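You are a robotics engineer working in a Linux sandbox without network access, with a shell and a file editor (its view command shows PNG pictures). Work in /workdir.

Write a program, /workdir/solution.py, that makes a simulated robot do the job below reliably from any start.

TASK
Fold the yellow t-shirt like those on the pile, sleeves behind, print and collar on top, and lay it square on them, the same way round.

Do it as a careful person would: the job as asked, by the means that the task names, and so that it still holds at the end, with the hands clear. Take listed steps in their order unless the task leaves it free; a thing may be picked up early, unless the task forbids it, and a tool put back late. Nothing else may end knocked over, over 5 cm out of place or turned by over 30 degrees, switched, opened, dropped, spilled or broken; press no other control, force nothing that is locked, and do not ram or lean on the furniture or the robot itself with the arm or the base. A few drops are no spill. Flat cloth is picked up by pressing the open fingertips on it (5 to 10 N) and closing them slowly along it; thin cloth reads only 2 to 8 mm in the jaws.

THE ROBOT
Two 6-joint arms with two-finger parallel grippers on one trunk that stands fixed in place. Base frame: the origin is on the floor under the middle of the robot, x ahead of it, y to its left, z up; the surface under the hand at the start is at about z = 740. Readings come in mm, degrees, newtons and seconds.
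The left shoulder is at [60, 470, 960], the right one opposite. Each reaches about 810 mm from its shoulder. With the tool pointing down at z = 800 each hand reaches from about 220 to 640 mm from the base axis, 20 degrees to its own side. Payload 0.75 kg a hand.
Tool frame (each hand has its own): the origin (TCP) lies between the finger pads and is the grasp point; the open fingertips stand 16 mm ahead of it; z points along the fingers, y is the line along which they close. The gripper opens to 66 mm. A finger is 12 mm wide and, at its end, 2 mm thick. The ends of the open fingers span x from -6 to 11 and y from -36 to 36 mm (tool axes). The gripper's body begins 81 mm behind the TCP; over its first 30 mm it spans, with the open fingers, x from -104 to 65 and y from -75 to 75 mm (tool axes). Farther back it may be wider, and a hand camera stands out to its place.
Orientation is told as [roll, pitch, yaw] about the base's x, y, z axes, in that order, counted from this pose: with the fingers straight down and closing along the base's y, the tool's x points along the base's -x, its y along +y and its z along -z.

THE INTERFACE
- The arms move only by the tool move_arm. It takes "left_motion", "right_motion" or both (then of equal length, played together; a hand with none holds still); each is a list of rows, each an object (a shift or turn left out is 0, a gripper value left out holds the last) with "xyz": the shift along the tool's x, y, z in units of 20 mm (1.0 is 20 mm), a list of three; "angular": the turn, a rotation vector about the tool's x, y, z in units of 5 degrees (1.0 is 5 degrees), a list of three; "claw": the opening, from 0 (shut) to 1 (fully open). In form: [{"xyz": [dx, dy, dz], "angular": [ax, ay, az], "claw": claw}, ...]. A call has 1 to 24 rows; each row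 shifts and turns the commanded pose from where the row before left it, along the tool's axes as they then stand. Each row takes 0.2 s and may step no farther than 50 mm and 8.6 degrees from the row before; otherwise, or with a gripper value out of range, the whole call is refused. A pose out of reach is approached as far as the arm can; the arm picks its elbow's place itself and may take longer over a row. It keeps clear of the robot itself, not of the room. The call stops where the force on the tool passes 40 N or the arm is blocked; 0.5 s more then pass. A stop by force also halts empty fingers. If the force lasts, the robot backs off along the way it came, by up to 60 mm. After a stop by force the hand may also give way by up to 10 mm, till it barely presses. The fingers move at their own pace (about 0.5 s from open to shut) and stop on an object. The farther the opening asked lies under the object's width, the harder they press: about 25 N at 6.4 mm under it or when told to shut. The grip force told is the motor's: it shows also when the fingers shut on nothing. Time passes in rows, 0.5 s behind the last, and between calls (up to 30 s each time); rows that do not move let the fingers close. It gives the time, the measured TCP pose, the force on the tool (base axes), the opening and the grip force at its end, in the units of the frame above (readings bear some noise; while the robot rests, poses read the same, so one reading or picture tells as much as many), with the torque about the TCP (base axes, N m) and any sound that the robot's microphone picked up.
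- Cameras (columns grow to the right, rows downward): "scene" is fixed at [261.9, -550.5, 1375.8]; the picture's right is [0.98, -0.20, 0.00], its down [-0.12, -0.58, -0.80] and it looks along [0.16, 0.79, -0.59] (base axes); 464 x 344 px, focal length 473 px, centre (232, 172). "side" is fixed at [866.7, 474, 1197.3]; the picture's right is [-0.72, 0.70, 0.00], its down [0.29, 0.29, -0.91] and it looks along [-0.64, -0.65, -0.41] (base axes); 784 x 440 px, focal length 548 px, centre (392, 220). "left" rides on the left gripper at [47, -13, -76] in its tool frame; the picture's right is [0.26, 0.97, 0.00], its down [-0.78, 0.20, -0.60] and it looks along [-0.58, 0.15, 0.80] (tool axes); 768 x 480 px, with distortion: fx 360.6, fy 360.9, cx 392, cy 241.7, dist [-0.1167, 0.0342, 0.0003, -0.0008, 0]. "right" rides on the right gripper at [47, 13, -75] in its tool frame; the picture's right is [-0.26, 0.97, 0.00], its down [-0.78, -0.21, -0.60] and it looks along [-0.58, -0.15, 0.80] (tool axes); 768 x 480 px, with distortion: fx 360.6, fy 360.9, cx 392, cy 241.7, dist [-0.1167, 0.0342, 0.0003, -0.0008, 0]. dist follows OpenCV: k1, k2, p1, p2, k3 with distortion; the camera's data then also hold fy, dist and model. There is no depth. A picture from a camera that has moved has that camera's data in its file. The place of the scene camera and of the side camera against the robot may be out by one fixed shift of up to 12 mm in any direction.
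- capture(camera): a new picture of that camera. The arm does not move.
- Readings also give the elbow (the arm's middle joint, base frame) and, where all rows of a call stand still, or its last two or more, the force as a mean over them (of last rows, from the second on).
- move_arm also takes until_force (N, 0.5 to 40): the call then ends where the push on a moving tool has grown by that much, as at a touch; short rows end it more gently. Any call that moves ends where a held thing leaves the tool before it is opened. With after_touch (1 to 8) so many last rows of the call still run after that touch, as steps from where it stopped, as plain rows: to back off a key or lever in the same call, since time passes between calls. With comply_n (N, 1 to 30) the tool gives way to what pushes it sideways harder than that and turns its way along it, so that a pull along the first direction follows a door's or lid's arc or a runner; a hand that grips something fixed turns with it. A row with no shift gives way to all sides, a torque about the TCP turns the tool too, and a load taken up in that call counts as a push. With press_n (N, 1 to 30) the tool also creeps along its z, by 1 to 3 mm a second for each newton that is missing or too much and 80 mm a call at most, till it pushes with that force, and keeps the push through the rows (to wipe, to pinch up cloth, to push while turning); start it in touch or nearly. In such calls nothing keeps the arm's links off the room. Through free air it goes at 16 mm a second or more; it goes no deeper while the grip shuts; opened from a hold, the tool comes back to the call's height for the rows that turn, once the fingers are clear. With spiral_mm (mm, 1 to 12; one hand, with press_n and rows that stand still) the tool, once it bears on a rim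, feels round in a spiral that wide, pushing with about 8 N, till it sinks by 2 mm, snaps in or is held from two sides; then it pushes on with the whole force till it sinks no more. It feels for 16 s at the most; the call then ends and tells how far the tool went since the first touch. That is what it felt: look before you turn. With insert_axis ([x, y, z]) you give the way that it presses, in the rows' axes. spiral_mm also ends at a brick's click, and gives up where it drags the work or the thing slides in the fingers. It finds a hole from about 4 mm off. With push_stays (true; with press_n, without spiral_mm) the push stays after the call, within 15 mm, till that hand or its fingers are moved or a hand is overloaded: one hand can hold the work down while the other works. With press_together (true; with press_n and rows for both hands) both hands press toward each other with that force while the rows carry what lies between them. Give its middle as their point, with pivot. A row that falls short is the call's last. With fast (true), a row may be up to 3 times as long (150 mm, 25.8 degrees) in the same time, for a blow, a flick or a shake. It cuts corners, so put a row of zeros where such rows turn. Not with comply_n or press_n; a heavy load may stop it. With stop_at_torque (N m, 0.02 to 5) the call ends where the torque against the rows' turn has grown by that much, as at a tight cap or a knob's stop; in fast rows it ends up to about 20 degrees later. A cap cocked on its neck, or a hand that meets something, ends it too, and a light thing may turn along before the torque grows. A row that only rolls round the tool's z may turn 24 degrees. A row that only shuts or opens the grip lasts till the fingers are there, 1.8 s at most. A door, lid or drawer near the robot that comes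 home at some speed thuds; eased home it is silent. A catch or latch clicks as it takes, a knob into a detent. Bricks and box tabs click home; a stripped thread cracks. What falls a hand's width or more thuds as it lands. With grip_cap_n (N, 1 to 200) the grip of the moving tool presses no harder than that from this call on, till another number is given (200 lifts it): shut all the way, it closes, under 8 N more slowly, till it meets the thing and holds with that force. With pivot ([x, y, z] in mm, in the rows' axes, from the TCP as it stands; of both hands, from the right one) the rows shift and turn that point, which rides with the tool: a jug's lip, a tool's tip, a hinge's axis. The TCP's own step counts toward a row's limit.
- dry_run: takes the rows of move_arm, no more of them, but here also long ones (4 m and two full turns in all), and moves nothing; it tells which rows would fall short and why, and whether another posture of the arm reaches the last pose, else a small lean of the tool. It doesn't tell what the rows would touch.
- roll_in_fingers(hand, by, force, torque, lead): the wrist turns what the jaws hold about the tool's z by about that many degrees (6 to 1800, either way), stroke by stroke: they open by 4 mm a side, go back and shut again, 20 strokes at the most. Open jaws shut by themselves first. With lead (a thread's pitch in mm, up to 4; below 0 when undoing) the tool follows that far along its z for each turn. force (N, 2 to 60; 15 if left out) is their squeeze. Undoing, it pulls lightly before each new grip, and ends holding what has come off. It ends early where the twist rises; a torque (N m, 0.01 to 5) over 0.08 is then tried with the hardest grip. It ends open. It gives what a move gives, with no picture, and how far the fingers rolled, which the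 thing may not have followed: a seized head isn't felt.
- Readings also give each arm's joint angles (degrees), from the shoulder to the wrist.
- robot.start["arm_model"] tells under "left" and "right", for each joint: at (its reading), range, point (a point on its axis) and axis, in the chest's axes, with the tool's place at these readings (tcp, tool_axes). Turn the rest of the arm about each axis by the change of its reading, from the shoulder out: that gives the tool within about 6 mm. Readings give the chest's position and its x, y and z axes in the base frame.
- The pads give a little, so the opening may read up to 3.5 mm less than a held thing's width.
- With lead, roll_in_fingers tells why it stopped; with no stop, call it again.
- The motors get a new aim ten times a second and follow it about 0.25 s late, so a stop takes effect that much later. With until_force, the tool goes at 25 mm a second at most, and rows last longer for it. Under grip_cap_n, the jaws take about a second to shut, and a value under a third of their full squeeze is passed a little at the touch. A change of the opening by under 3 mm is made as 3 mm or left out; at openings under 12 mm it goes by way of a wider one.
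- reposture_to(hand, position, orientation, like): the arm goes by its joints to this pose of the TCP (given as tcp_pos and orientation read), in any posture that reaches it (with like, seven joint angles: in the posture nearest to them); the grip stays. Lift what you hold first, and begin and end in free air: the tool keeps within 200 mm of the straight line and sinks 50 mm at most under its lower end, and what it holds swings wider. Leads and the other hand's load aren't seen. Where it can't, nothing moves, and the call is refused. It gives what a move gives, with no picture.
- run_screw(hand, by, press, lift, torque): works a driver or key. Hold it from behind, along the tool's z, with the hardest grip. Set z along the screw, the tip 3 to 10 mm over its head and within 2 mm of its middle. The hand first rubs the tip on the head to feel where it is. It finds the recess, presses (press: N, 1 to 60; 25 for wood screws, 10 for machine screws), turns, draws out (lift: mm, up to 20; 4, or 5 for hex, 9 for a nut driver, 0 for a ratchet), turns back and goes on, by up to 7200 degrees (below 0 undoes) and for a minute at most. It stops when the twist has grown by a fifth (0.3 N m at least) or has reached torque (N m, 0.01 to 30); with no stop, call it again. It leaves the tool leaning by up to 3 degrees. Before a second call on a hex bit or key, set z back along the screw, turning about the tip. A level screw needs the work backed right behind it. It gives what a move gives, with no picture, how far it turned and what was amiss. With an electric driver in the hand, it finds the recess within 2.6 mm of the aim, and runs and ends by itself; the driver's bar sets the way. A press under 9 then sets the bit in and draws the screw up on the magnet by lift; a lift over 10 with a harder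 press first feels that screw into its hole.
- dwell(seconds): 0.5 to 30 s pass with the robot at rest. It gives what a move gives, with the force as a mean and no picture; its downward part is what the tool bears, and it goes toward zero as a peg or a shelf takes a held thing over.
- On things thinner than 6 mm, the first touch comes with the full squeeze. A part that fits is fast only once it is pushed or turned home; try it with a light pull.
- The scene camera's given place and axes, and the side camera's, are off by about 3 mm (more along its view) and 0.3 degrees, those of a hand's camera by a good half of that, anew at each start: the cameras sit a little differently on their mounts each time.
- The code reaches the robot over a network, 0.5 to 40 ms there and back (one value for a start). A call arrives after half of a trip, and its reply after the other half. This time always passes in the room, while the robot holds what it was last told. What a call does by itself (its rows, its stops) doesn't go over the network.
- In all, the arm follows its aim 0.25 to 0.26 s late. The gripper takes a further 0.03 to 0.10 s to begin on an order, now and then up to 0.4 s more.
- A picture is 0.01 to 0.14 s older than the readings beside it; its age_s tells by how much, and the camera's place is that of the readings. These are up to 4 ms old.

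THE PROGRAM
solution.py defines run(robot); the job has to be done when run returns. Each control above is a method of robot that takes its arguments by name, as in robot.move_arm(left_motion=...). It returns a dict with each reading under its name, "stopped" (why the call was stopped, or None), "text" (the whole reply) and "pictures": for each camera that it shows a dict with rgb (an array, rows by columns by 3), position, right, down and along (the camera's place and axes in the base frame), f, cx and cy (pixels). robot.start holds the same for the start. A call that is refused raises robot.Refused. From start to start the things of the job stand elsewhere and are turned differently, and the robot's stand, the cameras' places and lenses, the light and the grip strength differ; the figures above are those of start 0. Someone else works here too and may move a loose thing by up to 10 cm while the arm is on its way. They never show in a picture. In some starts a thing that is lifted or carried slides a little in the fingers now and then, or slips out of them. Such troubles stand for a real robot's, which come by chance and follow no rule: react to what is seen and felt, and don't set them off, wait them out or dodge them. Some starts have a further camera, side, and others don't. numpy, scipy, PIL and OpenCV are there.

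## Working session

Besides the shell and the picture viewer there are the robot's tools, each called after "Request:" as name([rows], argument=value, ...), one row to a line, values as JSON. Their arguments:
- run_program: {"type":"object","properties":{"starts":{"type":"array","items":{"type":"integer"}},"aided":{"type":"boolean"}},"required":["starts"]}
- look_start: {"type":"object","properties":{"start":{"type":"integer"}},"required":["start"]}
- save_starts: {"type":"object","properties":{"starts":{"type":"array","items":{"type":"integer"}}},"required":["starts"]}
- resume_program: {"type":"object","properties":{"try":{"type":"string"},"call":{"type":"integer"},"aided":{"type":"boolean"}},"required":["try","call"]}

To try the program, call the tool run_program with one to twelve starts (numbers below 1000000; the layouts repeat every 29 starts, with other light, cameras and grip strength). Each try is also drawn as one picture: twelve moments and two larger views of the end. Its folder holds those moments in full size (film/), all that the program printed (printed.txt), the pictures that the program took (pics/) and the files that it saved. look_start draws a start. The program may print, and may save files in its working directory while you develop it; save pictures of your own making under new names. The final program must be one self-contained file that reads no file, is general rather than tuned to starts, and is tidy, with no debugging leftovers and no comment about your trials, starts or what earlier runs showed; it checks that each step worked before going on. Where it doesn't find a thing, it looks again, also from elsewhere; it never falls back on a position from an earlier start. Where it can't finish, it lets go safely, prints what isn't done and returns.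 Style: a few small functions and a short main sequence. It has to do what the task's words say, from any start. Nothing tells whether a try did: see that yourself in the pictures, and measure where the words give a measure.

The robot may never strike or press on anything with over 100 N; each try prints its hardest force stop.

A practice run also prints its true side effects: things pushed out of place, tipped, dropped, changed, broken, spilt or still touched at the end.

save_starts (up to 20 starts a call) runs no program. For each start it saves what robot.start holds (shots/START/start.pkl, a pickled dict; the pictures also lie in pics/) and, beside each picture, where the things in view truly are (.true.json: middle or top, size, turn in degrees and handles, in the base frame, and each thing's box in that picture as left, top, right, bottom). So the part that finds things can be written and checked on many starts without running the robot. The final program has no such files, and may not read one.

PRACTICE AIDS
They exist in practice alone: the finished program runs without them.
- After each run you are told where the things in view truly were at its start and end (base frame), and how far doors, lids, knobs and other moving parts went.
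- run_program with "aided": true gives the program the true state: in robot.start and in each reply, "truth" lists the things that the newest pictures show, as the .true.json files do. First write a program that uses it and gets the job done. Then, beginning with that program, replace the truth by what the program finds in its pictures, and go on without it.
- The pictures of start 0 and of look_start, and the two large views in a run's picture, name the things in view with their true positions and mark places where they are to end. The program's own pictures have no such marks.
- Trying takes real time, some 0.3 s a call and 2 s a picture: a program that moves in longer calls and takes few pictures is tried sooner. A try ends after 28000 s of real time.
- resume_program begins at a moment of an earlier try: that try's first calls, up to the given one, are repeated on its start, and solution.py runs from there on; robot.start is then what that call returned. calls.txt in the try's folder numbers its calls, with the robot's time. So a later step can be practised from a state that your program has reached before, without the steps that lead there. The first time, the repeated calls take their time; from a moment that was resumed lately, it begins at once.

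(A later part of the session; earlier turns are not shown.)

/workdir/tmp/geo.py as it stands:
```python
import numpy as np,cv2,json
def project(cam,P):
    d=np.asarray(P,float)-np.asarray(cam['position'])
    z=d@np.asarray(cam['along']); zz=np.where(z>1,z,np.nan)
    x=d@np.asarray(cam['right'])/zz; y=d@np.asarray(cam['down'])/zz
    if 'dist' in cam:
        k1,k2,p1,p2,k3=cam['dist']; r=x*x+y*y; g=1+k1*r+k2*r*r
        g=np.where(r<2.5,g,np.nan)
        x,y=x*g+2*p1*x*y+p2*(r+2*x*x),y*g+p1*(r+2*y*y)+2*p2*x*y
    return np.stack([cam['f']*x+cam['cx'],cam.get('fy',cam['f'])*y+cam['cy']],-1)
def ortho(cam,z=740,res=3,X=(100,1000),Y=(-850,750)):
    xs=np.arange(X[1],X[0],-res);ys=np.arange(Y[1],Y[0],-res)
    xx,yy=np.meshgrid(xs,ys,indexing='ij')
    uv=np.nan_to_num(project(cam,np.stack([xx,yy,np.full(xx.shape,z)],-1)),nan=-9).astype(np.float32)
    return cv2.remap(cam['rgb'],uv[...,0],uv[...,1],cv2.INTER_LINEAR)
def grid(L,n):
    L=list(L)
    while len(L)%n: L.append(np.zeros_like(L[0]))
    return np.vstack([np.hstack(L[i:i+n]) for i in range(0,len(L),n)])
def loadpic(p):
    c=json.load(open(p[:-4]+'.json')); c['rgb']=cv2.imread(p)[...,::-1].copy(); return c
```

```bash
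cd /workdir && cat tmp/sh.py tmp/ev.sh tmp/h2.py tmp/z.py; ls runs | tail -15; ls runs/027_start19; W=170 sh tmp/ev.sh 027 19 22
```

```text
# sh.py RUN cols scale  start[:i,j,k|:pattern] ...   -> tmp/a.png
import sys,glob,cv2,numpy as np,os
sys.path.insert(0,'/workdir/tmp'); from geo import grid
run,cols,sc=sys.argv[1],int(sys.argv[2]),float(sys.argv[3]); L=[]
X=eval(os.environ.get('X','(160,820)')); Y=eval(os.environ.get('Y','(-330,560)'))
for a in sys.argv[4:]:
    s,*sel=a.split(':'); F=sorted(glob.glob(f'runs/{run}_start{s}/top*.png'))
    if sel:
        F=[f for k in sel[0].split(',') for f in ([g for g in F if os.path.basename(g).startswith(f'top{int(k):02d}')] if k.isdigit() else F[int(k):][:1] if k[0]=='-' else [g for g in F if k in g])]
    for f in F:
        im=cv2.imread(f)[(X[0]-120)//2:(X[1]-120)//2,(Y[0]+780)//2:(Y[1]+780)//2][::-1,::-1]
        im=cv2.resize(im,None,fx=sc,fy=sc,interpolation=cv2.INTER_AREA if sc<1 else cv2.INTER_CUBIC)
        cv2.putText(im,s+':'+os.path.basename(f)[3:-4][:14],(3,12),0,.42,(0,255,0)); L.append(im)
cv2.imwrite('tmp/a.png',grid(L,cols))
r=$1; shift
for s in "$@"; do echo "== $s"; grep -v "STEP\|  \. \|truth\|LOOK\|END\|VAR" runs/${r}_start$s/log.txt | sed "s/approached as far as the arm can: row [0-9]* //g; s/; the commanded pose is now the measured one//; s/(1 is at the shoulder)//" | awk '{k=$0; sub(/^[^ ]* [^ ]* SETBACK [a-z_]*/,"S",k); if(k!=p) print; p=k}' | cut -c1-${W:-170}; done
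import sys,glob,time,ast,pickle,os; sys.path.insert(0,'/workdir/tmp')
from geo import grid,loadpic
for f in ('a_move','b_see'): exec(open(f'/workdir/src/{f}.py').read())
np.set_printoptions(suppress=True,precision=1,linewidth=200)
def V(f,**k):
    c=loadpic(f); c['position']=np.array(c['position']); v=View(f[:-4].split('_')[-1],c,**k); v.f=f; return v
def px(p): z=(p-CORNER)/CELL; return int(round(z.imag)),int(round(z.real))
def flip(im): return np.ascontiguousarray(im[::-1,::-1])
def mosaic(views,height=4):
    im=np.zeros((*SHAPE,3),np.uint8); best=np.zeros(SHAPE)
    for v in views:
        c,steep,_=v.from_above(height); u=steep>best; best[u]=steep[u]; im[u]=np.clip(np.exp(c[u])-3,0,255)
    return im
def draw(im,pts,col,closed=False): cv2.polylines(im,[np.array([px(p) for p in pts])],closed,col,1)
def drawbox(im,b,col): draw(im,[b.frame.world(complex(a*b.length/2,c*b.width/2)) for a,c in ((1,1),(1,-1),(-1,-1),(-1,1))],col,True)
def pics(d,cam): return sorted(glob.glob(f'{d}/pics/*{cam}.png'))
def before(d,cam,f): return [g for g in pics(d,cam) if g<f][-1]
def truths(d):
    return [(l[:l.index('{')],ast.literal_eval(l[l.index('{'):])) for l in open(d+'/log.txt') if l.startswith('[capture]')]
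# zoomed crops round the cloth: z.py dir cols pattern...
import sys,glob; sys.path.insert(0,'/workdir/tmp')
from geo import *
d=glob.glob('runs/'+sys.argv[1]+'*')[0]; L=[]
for spec in sys.argv[3:]:
    name,*at=spec.split('@')
    for f in sorted(glob.glob(f'{d}/pics/{name}.png')):
        c=loadpic(f); im=c['rgb']
        if at:
            p=np.array(eval(at[0]),float); u=project(c,p); r=210*c['f']/((p-c['position'])@c['along'])
            if not np.isfinite(u).all(): continue
            s=200/r; im=cv2.warpAffine(im,np.array([[s,0,200-s*u[0]],[0,s,200-s*u[1]]]),(400,400),flags=cv2.INTER_CUBIC)
        else:
            s=400/im.shape[1]; im=cv2.warpAffine(im,np.array([[s,0,0],[0,s,0.]]),(400,400))
        cv2.putText(im,f.split('/')[-1][:-4],(3,14),0,.45,(0,255,0),1); L.append(im)
cv2.imwrite('tmp/a.png',grid(L,int(sys.argv[2]))[...,::-1])
026_start23
026_start25
026_start9
027_start0
027_start1
027_start11
027_start13
027_start16
027_start17
027_start19
027_start2
027_start22
027_start23
027_start25
027_start9
calls.txt
film
film.png
log.txt
pics
printed.txt
solution.py
top01_locate_pile.png
top02_locate_pile.png
top03_spread.png
top04_lay_out.png
top05_fold_near_side.png
top06_fold_near_side.png
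top07_fold_hem.png
top08_turn_over.png
top09_bring_beside_pile.png
top10_bring_beside_pile.png
top11_bring_beside_pile.png
top12_square_up.png
top13_square_up.png
== 19
2s #3 left edge 572.0
68s #39 flat True (441+315j) -108.4 -101.4 96.9 7.2 (478+75j)
90s #51 flat False (434+412j) -93.4 -90.7 112.6 2.9 (486+161j)
104s #62 strip (432+157j) 88.6 (469.9 215.2 7.1)
123s #73 bundle (432+111j) 88.5 (235.8 225.2 8.2)
139s #84 bundle (424+235j) -96.9 (214.8 221.2 18.1)
139s #84 stage (578-321j) 10.7 (233.3 211.2 1.0) (103-285j) 107.6 (14+8j) -19.4
154s #93 bundle (421+18j) 7.4 (215.9 220.7 12.9)
154s #93 stage (578-321j) 10.6 (233.3 210.9 1.3) (106-69j) 3.2 (10+8j) -11.1
166s #102 bundle (515-41j) 15.4 (216.6 227.4 14.5)
166s #102 stage (578-320j) 10.5 (233.2 210.9 1.8) (13-9j) -4.9 (11+8j) 2.6
182s #112 on pile (-10+5j) -10.6
192s #120 on pile (-2+2j) -2.0
== 22
2s #3 left edge 374.0
63s #39 SETBACK fold_near_side the collar does not show
152s #91 !! None ["left hand out of reach, (row 1: the arm can't take that pose from this posture; short by 0.0 mm and 3.0 degrees)"]
180s #107 flat True (417+339j) -95.9 -94.2 93.2 5.5 (454+124j)
203s #119 flat False (389+406j) -89.1 -87.6 103.2 3.9 (465+151j)
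222s #134 strip (412+170j) 85.9 (454.2 181.7 11.0)
242s #145 bundle (427+129j) 94.7 (217.1 204.5 11.5)
260s #156 bundle (421+300j) -77.7 (225.7 213.6 34.5)
260s #156 stage (419-482j) 29.5 (228.5 205.4 2.0) (-138-543j) 107.3 (33-1j) -14.2
275s #165 bundle (451+24j) 33.3 (213.5 211.4 17.7)
275s #165 stage (419-482j) 29.6 (228.4 205.8 1.8) (-168-266j) -3.8 (15-5j) -10.6
290s #173 bundle (293-226j) 28.5 (222.1 212.4 16.3)
290s #173 stage (421-480j) 30.2 (224.5 204.5 4.5) (-11-16j) 1.8 (13+7j) -2.6
305s #183 on pile (1-14j) -8.3
315s #191 on pile (-2-4j) -22.2
325s #199 on pile (-2-4j) -1.8
```

```bash
cd /workdir && X="(160,820)" Y="(-620,560)" python3 tmp/sh.py 027 4 0.75 19:3,4,5,6,7,8,9,10,11,12,13 && cp tmp/a.png tmp/a1.png
```

```text
(no output)
```

View /workdir/tmp/a1.png

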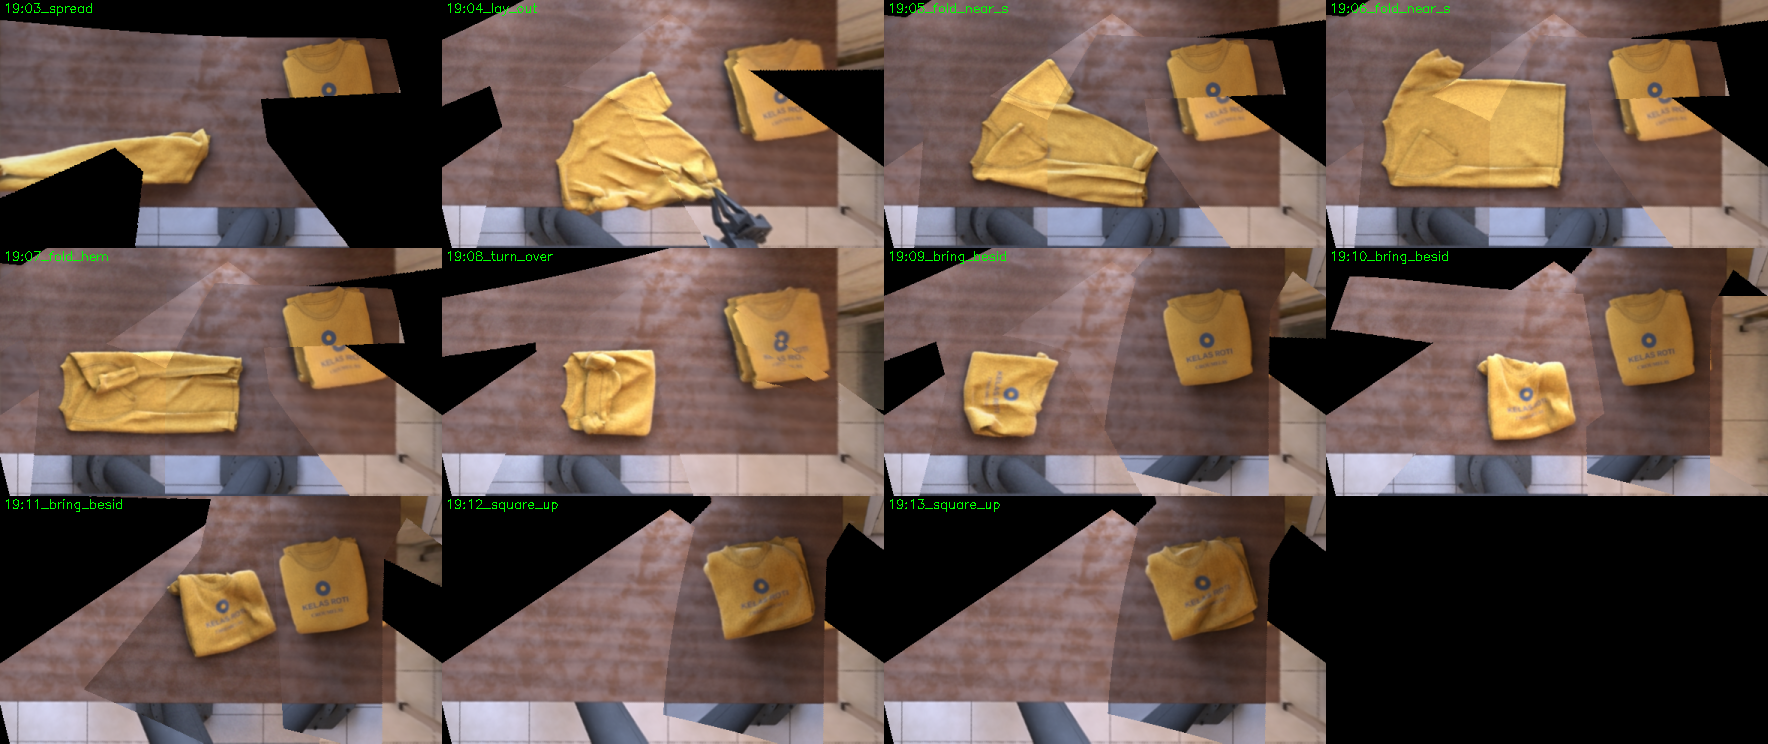

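View /workdir/runs/027_start19/film.png

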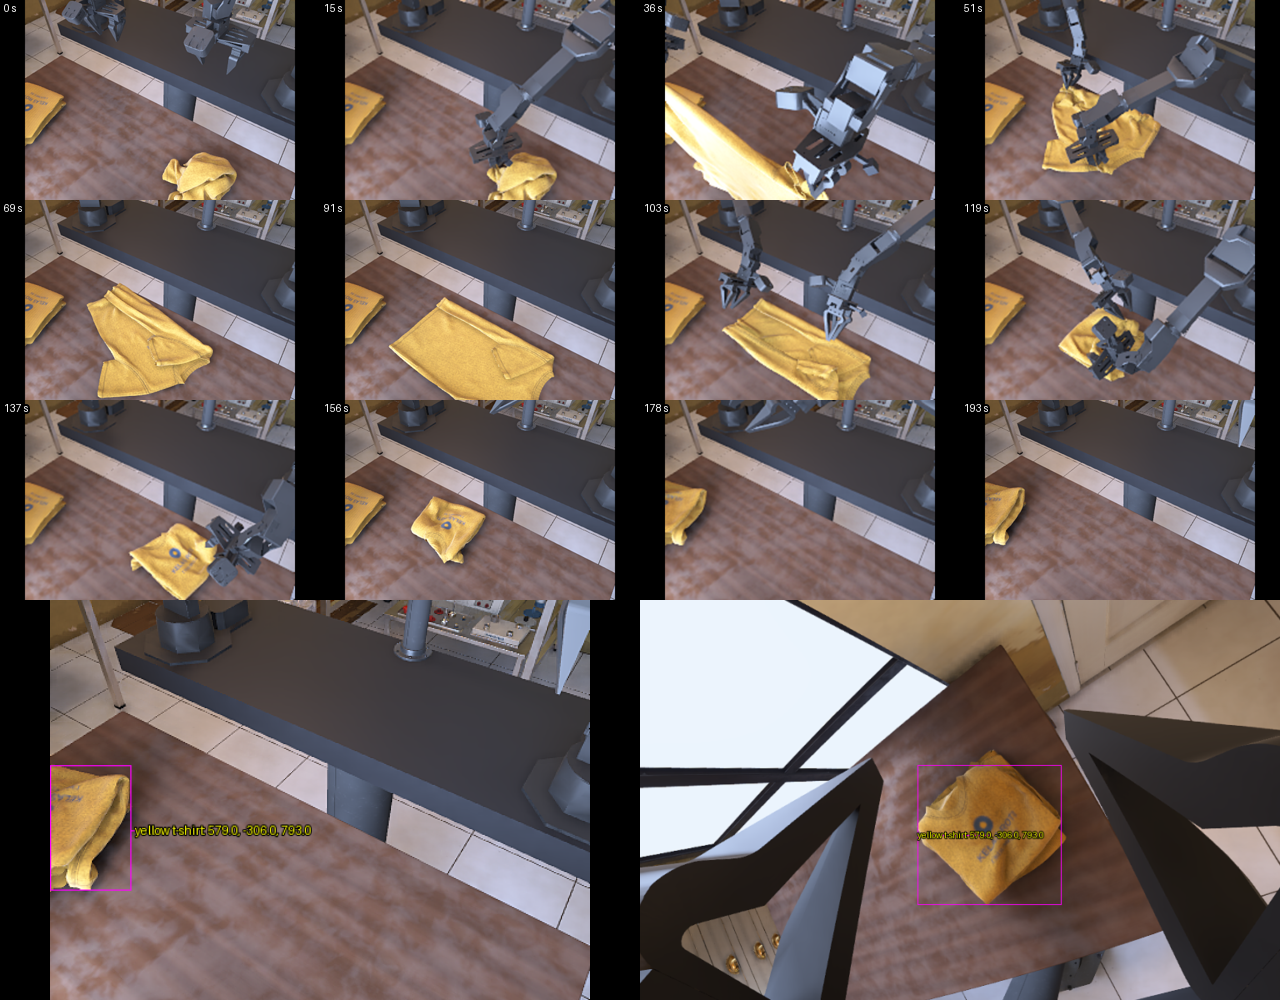

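```bash
cd /workdir && X="(160,820)" Y="(-620,560)" python3 tmp/sh.py 027 5 0.62 22 && cp tmp/a.png tmp/a1.png; python3 tmp/sh.py 027 7 0.55 0 2 11 && cp tmp/a.png tmp/a2.png;  W=150 sh tmp/ev.sh 027 0 2 11
```

```text
== 0
2s #3 left edge 436.0
65s #39 flat True (420+332j) -87.3 -92.2 88.5 9.8 (442+195j)
90s #51 flat False (376+407j) -88.4 -87.0 82.4 5.0 (395+245j)
110s #63 flat True (394+357j) -82.5 -87.5 90.6 10.5 (437+220j)
135s #75 flat False (384+407j) -90.3 -87.8 85.5 4.5 (408+205j)
153s #83 SETBACK fold_near_side the near side did not fold straight
== 2
2s #3 left edge 418.0
143s #91 SETBACK fold_near_side the collar does not show
== 11
2s #3 left edge 370.0
62s #39 flat True (431+334j) -79.5 -91.2 91.2 17.7 (437+222j)
82s #51 SETBACK fold_near_side the collar does not show
179s #109 !! stopped in row 20 (right hand): the held thing left the tool []
179s #109 SETBACK spread stopped in row 20 (right hand): the held thing left the tool
```

View /workdir/tmp/a1.png

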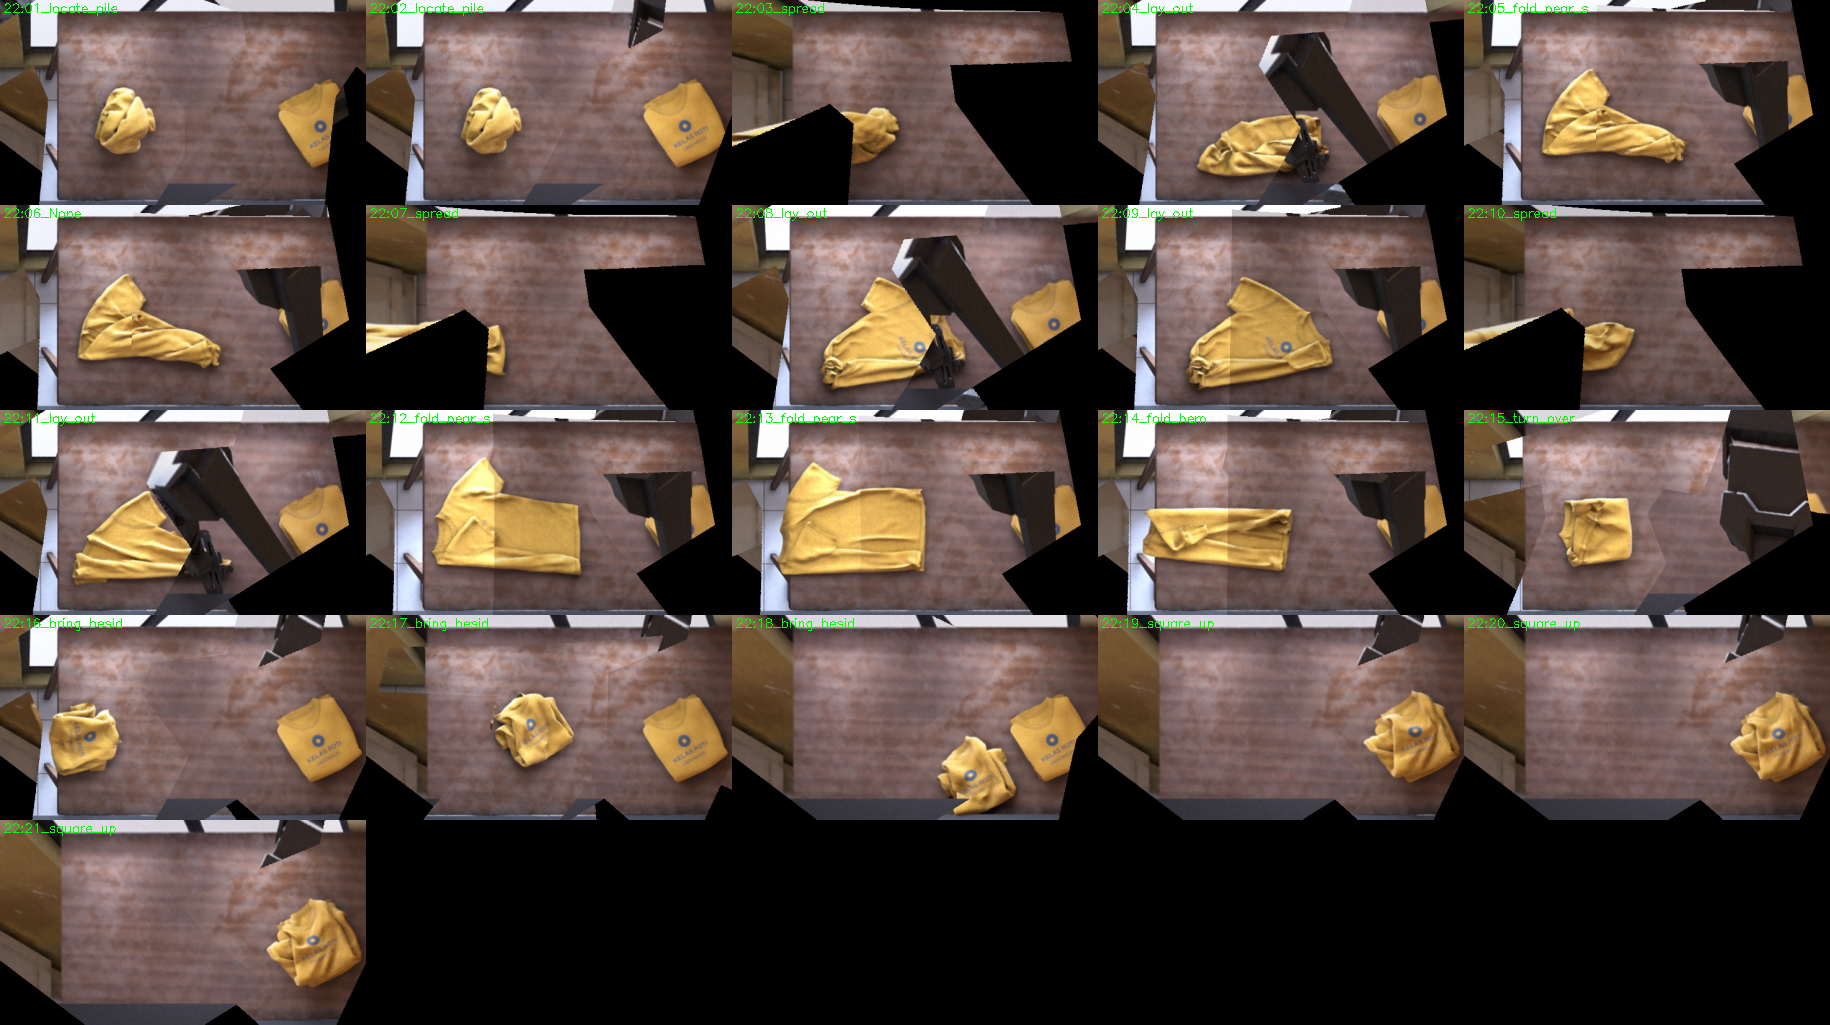

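View /workdir/tmp/a2.png

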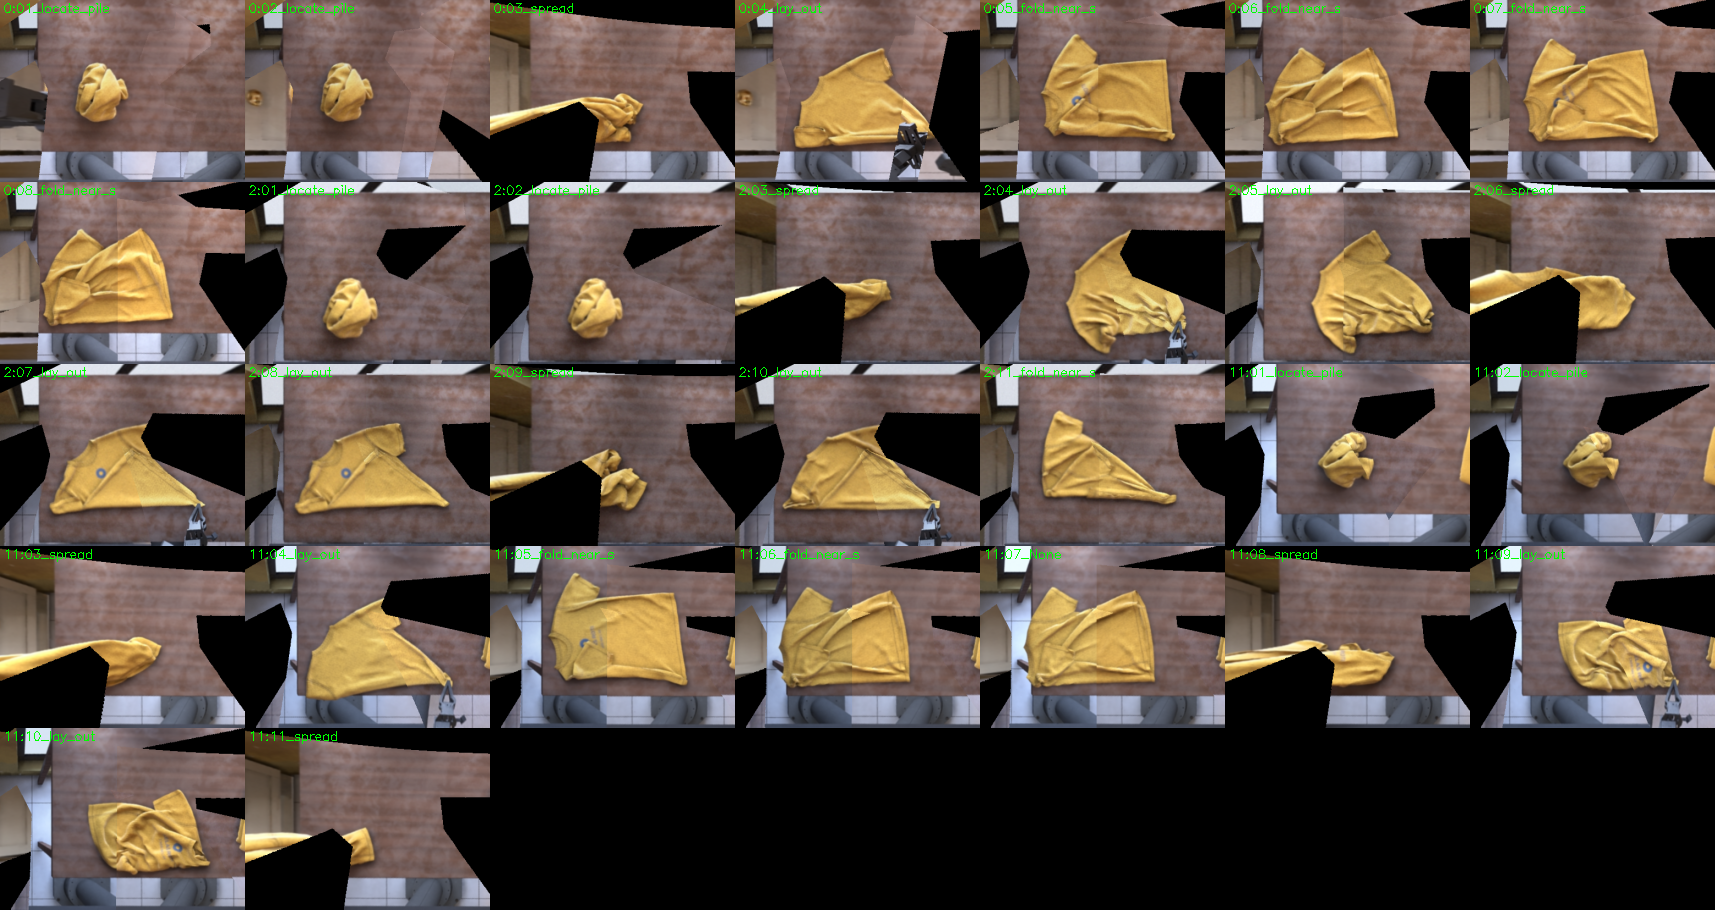

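```bash
cd /workdir && python3 tmp/sh.py 027 7 0.55 17 23 1:-1 16:-1 25:-1 && cp tmp/a.png tmp/a1.png; X="(130,930)" Y="(-770,650)" python3 tmp/sh.py 027 4 0.5 9:1,2,3,4 13:1,2,3,4 25:1,2,3,4 && cp tmp/a.png tmp/a2.png;  W=150 sh tmp/ev.sh 027 17 23
```

```text
== 17
3s #3 left edge 372.0
40s #23 !! None ["left hand out of reach, (row 1: the arm can't take that pose from this posture; short by 0.0 mm and 4.0 degrees)"]
85s #49 !! None ["left hand out of reach, (row 1: the arm can't take that pose from this posture; short by 0.0 mm and 4.0 degrees)"]
114s #69 SETBACK fold_near_side the collar does not show
== 23
2s #3 left edge 372.0
42s #29 !! stopped in row 19 (right hand): the held thing left the tool []
42s #29 SETBACK spread stopped in row 19 (right hand): the held thing left the tool
121s #76 flat False (408+372j) -107.9 -89.8 77.1 29.8 (485-21j)
135s #82 !! None ["right hand out of reach, (row 17: the arm would meet the robot's body; short by 23.0 mm and 0.0 degrees)"]
136s #83 !! None ["right hand out of reach, (row 1: the arm would meet the robot's body; short by 33.0 mm and 1.0 degrees)"]
136s #83 SETBACK fold_near_side a pose is out of reach
137s #85 !! None ["right hand out of reach, (row 1: the arm would meet the robot's body; short by 12.0 mm and 0.0 degrees)"]
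```

View /workdir/tmp/a1.png

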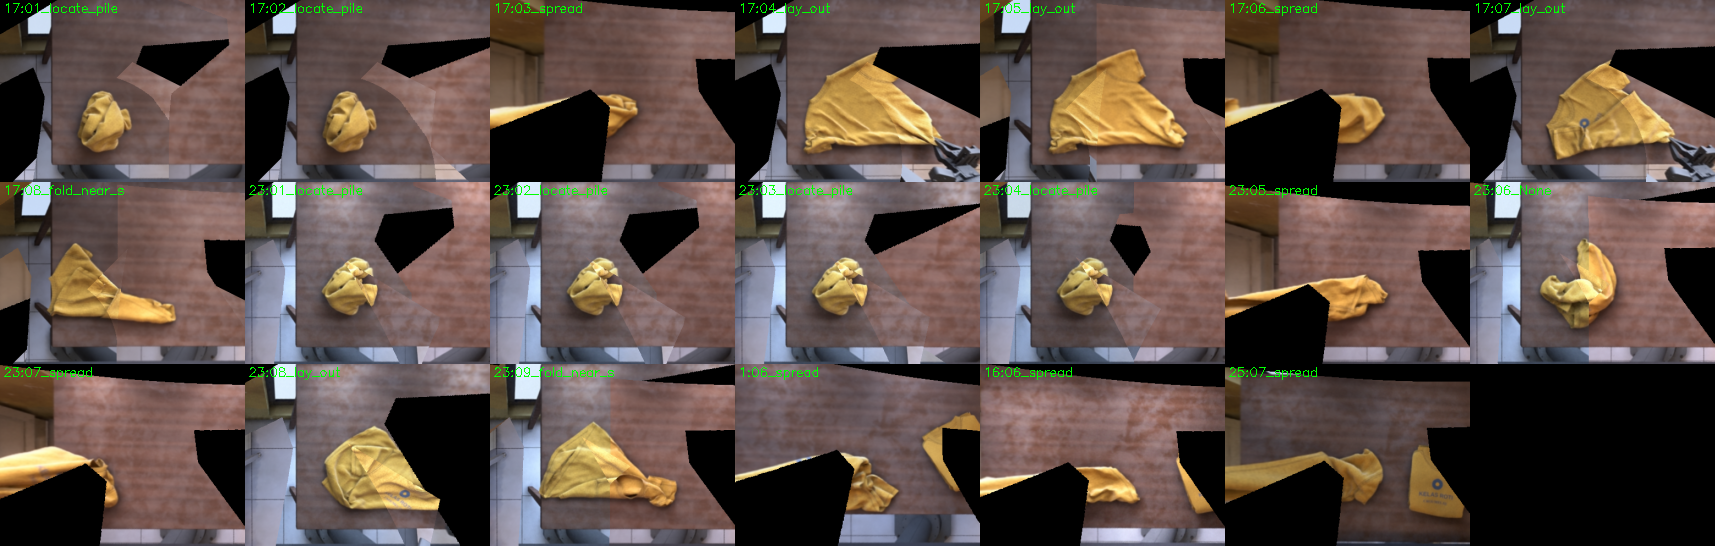

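View /workdir/tmp/a2.png

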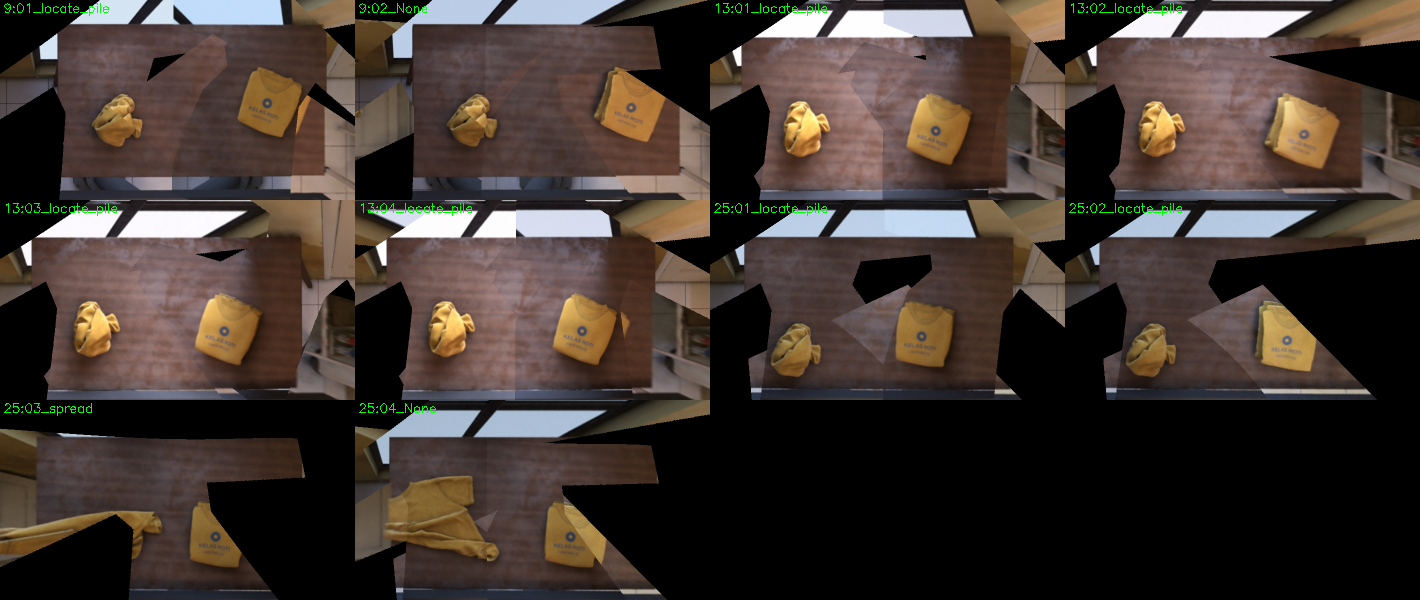

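```bash
cd /workdir && ls -t tmp | head -80 | tr '\n' ' '; echo; ls runs | tr '\n' ' '; echo; for d in runs/01*_start* runs/02[0-6]_*; do echo -n "$d $(wc -l < $d/calls.txt) | "; done | cut -c1-2500
```

```text
a2.png a.png a1.png ev.sh sh.py f fake2.py cuts.pkl mkcut.py log.txt build.py t3.py t2.py reg9.pkl t1.py h2.py m8.py m7.py m6.py b.png s3.py lay.py s2.py pp.py tb.py lg.sh z.py c1.py h.py p2.py st.py fake.py m5.py p.py l m4.py sheet.py ba.py o.png m3.py m2.py geo.py sd.png sc.png m.py 
002_start1 004_start1 005_start11 005_start18 005_start21 005_start24 005_start3 005_start9 006_start11 006_start18 006_start21 006_start9 007_start10 007_start11 007_start14 007_start18 007_start21 007_start24 007_start28 007_start3 007_start5 007_start6 007_start7 007_start9 008_start10 008_start11 008_start14 008_start18 008_start21 008_start24 008_start28 008_start3 008_start5 008_start6 008_start7 008_start9 009_start10 009_start11 009_start14 009_start18 009_start21 009_start24 009_start28 009_start3 009_start5 009_start6 009_start7 009_start9 010_start24 011_start24 012_start28 013_start24 014_start24 015_start24 016_start24 017_start24 018_start24 019_start24 020_start24 021_start24 022_start24 023_start24 024_start24 025_start24 026_start0 026_start1 026_start11 026_start13 026_start16 026_start17 026_start19 026_start2 026_start22 026_start23 026_start25 026_start9 027_start0 027_start1 027_start11 027_start13 027_start16 027_start17 027_start19 027_start2 027_start22 027_start23 027_start25 027_start9 
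runs/010_start24 122 | runs/011_start24 115 | runs/012_start28 115 | runs/013_start24 116 | runs/014_start24 111 | runs/015_start24 112 | runs/016_start24 112 | runs/017_start24 117 | runs/018_start24 100 | runs/019_start24 118 | runs/020_start24 118 | runs/021_start24 131 | runs/022_start24 122 | runs/023_start24 86 | runs/024_start24 98 | runs/025_start24 92 | runs/026_start0 2 | runs/026_start1 2 | runs/026_start11 2 | runs/026_start13 2 | runs/026_start16 2 | runs/026_start17 2 | runs/026_start19 2 | runs/026_start2 2 | runs/026_start22 2 | runs/026_start23 2 | runs/026_start25 2 | runs/026_start9 2 | 
```

```bash
cd /workdir && ls runs/015_start24 runs/025_start24; for n in 013 014 015 016 017 018 019 020 021 022 023 024 025; do d=runs/${n}_start24; echo "== $n"; grep -h "^def " $d/solution.py | awk '{print $2}' | cut -d'(' -f1 | tail -7 | tr '\n' ' '; echo; sed -n '/^def run/,$p' $d/solution.py | head -14 | cut -c1-190; done | head -150
```

```text
runs/015_start24:
calls.txt
film
film.png
log.txt
pics
printed.txt
solution.py

runs/025_start24:
calls.txt
film
film.png
log.txt
pics
printed.txt
solution.py
== 013
low take begin corners survey half_fold run 
def run(robot):
    b = begin(robot, left=view('left', 450, 300), right=view('right', 430, -130, 1240))
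    see = lambda: b.snap('scene', 'side')
    half_fold(b)
    N, F, _, _ = corners(b)
    P = dict(left=low(F[0] - 17, F[1] + 12, -90, 36), right=low(N[0] + 17, N[1] + 20, 90, 25))
    take(b, P, 44)
    w = (P['left'][0] - P['right'][0]) / 2 + 5
    def at(x, y, z, a, t=(15, 15)): return dict(left=np.r_[vec(x, y) + w * heading(a), TABLE + z + (z > 200) * 12, t[0] * heading(a - 90), a - 90], right=np.r_[vec(x, y) - w * heading(a), TA
    W = [at(425, 60, 140, 0, (30, -25)), at(425, 90, 290, 0, (30, -25)), at(470, 50, 290, 45), at(530, 0, 285, 90)]
    b.go(**{h: [w[h] for w in W] for h in HANDS}, step=35)
    see()
    W = [at(530, 0, 245, 90), at(370, 0, 90, 90, (30, 20)), at(310, 0, 35, 90, (35, 20))]
    b.go(**{h: [w[h] for w in W] for h in HANDS}, step=35)
== 014
low take begin corners survey half_fold run 
def run(robot):
    b = begin(robot, left=view('left', 450, 170), right=view('right', 430, -200, 1240))
    see = lambda: b.snap('scene', 'side')
    N, F, _, _ = corners(b)
    m = (N + F) / 2
    pc, pa = PILES[24]; pc = vec(*pc); a = heading(pa)
    P = dict(right=low(m[0], m[1] + 16, 0, 14))
    take(b, P, 50)
    R = lambda xy, z, yaw, lean=(0, 0): aim('right', np.r_[xy, z], yaw, lean)
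    b.go(right=[R(m + (0, 50), 860, 0, (5, 0)), R(m + (0, 110), 1000, 0), R(m + (20, 60), 1040, 10)], step=35)
    see()
    end = pc - a * 112
    b.go(right=R(end + a * 250, 1050, pa + 90), step=35)
    see(); b.snap('left')
== 015
low take begin corners survey half_fold run 
def run(robot):
    b = begin(robot, left=view('left', 450, 170), right=view('right', 430, -200, 1240))
    see = lambda: b.snap('scene', 'side')
    N, F, _, _ = corners(b)
    m = (N + F) / 2
    P = dict(left=low(m[0], m[1] + 16, -180, 0))
    take(b, P, 50)
    L = lambda y, z, lean=0: aim('left', vec(m[0], m[1] + y, TABLE + z), -180, (0, lean))
    b.go(left=[L(40, 80), L(150, 140, -10)], step=35)
    see(); b.snap('right')
    b.go(left=[L(260, 140, -20)], step=35)
    see(); b.snap('right')
    b.go(left=[L(380, 100, -25), L(450, 40, -25)], step=35)
    see()
== 016
low take begin corners survey half_fold run 
def run(robot):
    b = begin(robot, left=view('left', 450, 170), right=view('right', 430, -200, 1240))
    see = lambda: b.snap('scene', 'side')
    N, F, _, _ = corners(b)
    m = (N + F) / 2
    P = dict(right=low(m[0], m[1] + 16, 0, 14))
    take(b, P, 50)
    R = lambda y, z, lean=0: aim('right', vec(m[0], y, TABLE + z), 0, (0, lean))
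    b.go(right=[R(-20, 50, 25), R(-170, 105, 35)], step=35)
    see(); b.snap('left')
    b.go(right=[R(-290, 100, 35)], step=35)
    see(); b.snap('left')
    b.go(right=[R(-425, 70, 30)], step=35)
    see()
== 017
take begin corners survey half_fold piles run 
def run(robot):
    b = begin(robot, left=view('left', 450, 170), right=view('right', 430, -200, 1240))
    see = lambda: b.snap('scene', 'side')
    pc, pa = PILES[24]; pc = vec(*pc)
    p = low(*pc, -20, 0, 781)
    b.swift(right=up(p, 90), claw=1)
    b.go(right=[up(p, 30), up(p, -4)], step=[30, 18])
    b.go(right=up(p, -4) + (0, 0, 0, 0, 0, 45), turn=5)
    piles(b)
    b.go(right=up(p, -4) + (0, -50, 0, 0, 0, 45), step=15)
    b.go(right=up(p, 100) + (0, -50, 0, 0, 0, 45))
    b.swift(right=view('right', 430, -400, 1240))
    piles(b)
    N, F, _, _ = corners(b)
== 018
begin corners survey half_fold piles shove run 
def run(robot):
    b = begin(robot, left=view('left', 450, 170), right=view('right', 430, -200, 1240))
    see = lambda: b.snap('scene', 'side')
    pc, pa = PILES[24]; pc = vec(*pc) + (5, 6)
    shove(b, pc, pa, (-95, -107), 90, 70)
    b.swift(right=view('right', 430, -330, 1240), claw=1)
    pc, pa = piles(b)
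    N, F, _, _ = corners(b)
    m = (N + F) / 2
    P = dict(right=low(m[0], m[1] + 8, 0, 8))
    P = dict(right=level('right', np.r_[m[0], m[1] + 8, TABLE + 16], 90))
    log(P)
    yaw = P['right'][5]
    take(b, P, 44)
== 019
low take begin corners survey half_fold run 
def run(robot):
    b = begin(robot, left=view('left', 450, 170), right=view('right', 430, -330, 1240))
    see = lambda: b.snap('scene', 'side')
    pc = vec(444, -272)
    N, F, _, _ = corners(b)
    m = (N + F) / 2
    P = dict(right=level('right', np.r_[m[0], m[1] + 8, TABLE + 16], 90))
    log(P)
    yaw = P['right'][5]
    take(b, P, 44)
    R = lambda x, y, z, lean=0: aim('right', vec(x, y, TABLE + z), yaw, (0, lean))
    edge = pc[1] + 107
    b.go(right=[R(m[0], m[1] - 40, 90), R(m[0] + 10, edge + 40, 150), R(pc[0], edge - 40, 150)], step=35)
    see()
== 020
low take begin corners survey half_fold run 
def run(robot):
    b = begin(robot, left=view('left', 450, 170), right=view('right', 430, -330, 1240))
    see = lambda: b.snap('scene')
    c = vec(424, 124)
    p = low(*c, 0, 0)
    b.swift(left=up(p, 100), claw=1)
    b.go(left=[up(p, 35), up(p, -2)], step=[30, 18])
    see()
    b.go(left=up(p, -2) + (0, 0, 0, 0, 0, -45), turn=5)
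    see()
    b.go(left=up(p, 100) + (0, 0, 0, 0, 0, -45))
    b.swift(left=view('left', 430, 140, 1200))
    see(); b.snap('left')
    def at(a, z):
== 021
take begin corners survey half_fold piles run 
def run(robot):
    b = begin(robot, left=view('left', 450, 170), right=view('right', 430, -290, 1200))
    see = lambda: b.snap('scene')
    c = vec(419, -282)
    p = low(*c, 90, 0, 781)
    b.swift(right=up(p, 100), claw=1)
    b.go(right=[up(p, 35), up(p, -2)], step=[30, 18])
    b.go(right=up(p, -2) + (27, 5, 0, 0, 0, 0), step=10)
    see()
    b.go(right=up(p, -2) + (27, 5, 0, 0, 0, -55), turn=6)
    see()
    b.go(right=up(p, -2) + (27, 5, 0, 0, 0, -114), turn=6)
    see()
    b.go(right=up(p, 100) + (27, 5, 0, 0, 0, -114))
== 022
take begin corners survey half_fold piles run 
def run(robot):
    b = begin(robot, left=view('left', 450, 170), right=view('right', 430, -330, 1240))
    see = lambda: b.snap('scene')
    pc, pa = vec(446, -277), -7
```

```bash
cd /workdir && ls runs/015_start24/film | tr '\n' ' '; cat > tmp/old.py <<'E'
import glob,cv2,sys; sys.path.insert(0,'tmp'); from geo import grid
L=[]
for n in sys.argv[1:]:
    d=glob.glob(f'runs/{n}_*')[0]; F=sorted(glob.glob(d+'/film/*'))
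    F=[f for f in F if f.split('/')[-1][0].isdigit()] or F
    for f in [F[i] for i in (2,4,6,8,10,11) if i<len(F)]:
        im=cv2.imread(f); im=cv2.resize(im,(300,212),interpolation=cv2.INTER_AREA); cv2.putText(im,n+' '+f.split('/')[-1][:8],(3,14),0,.5,(0,255,0),1); L.append(im)
cv2.imwrite('tmp/a.png',grid(L,6))
E
python3 tmp/old.py 010 011 013 014 015 016 && cp tmp/a.png tmp/a1.png; python3 tmp/old.py 019 020 022 023 024 025 && cp tmp/a.png tmp/a2.png
```

```text
00_102s.png 01_108s.png 02_108s.png 03_110s.png 04_110s.png 05_111s.png 06_111s.png 07_112s.png 08_112s.png 09_116s.png 10_116s.png 11_116s.png 
```

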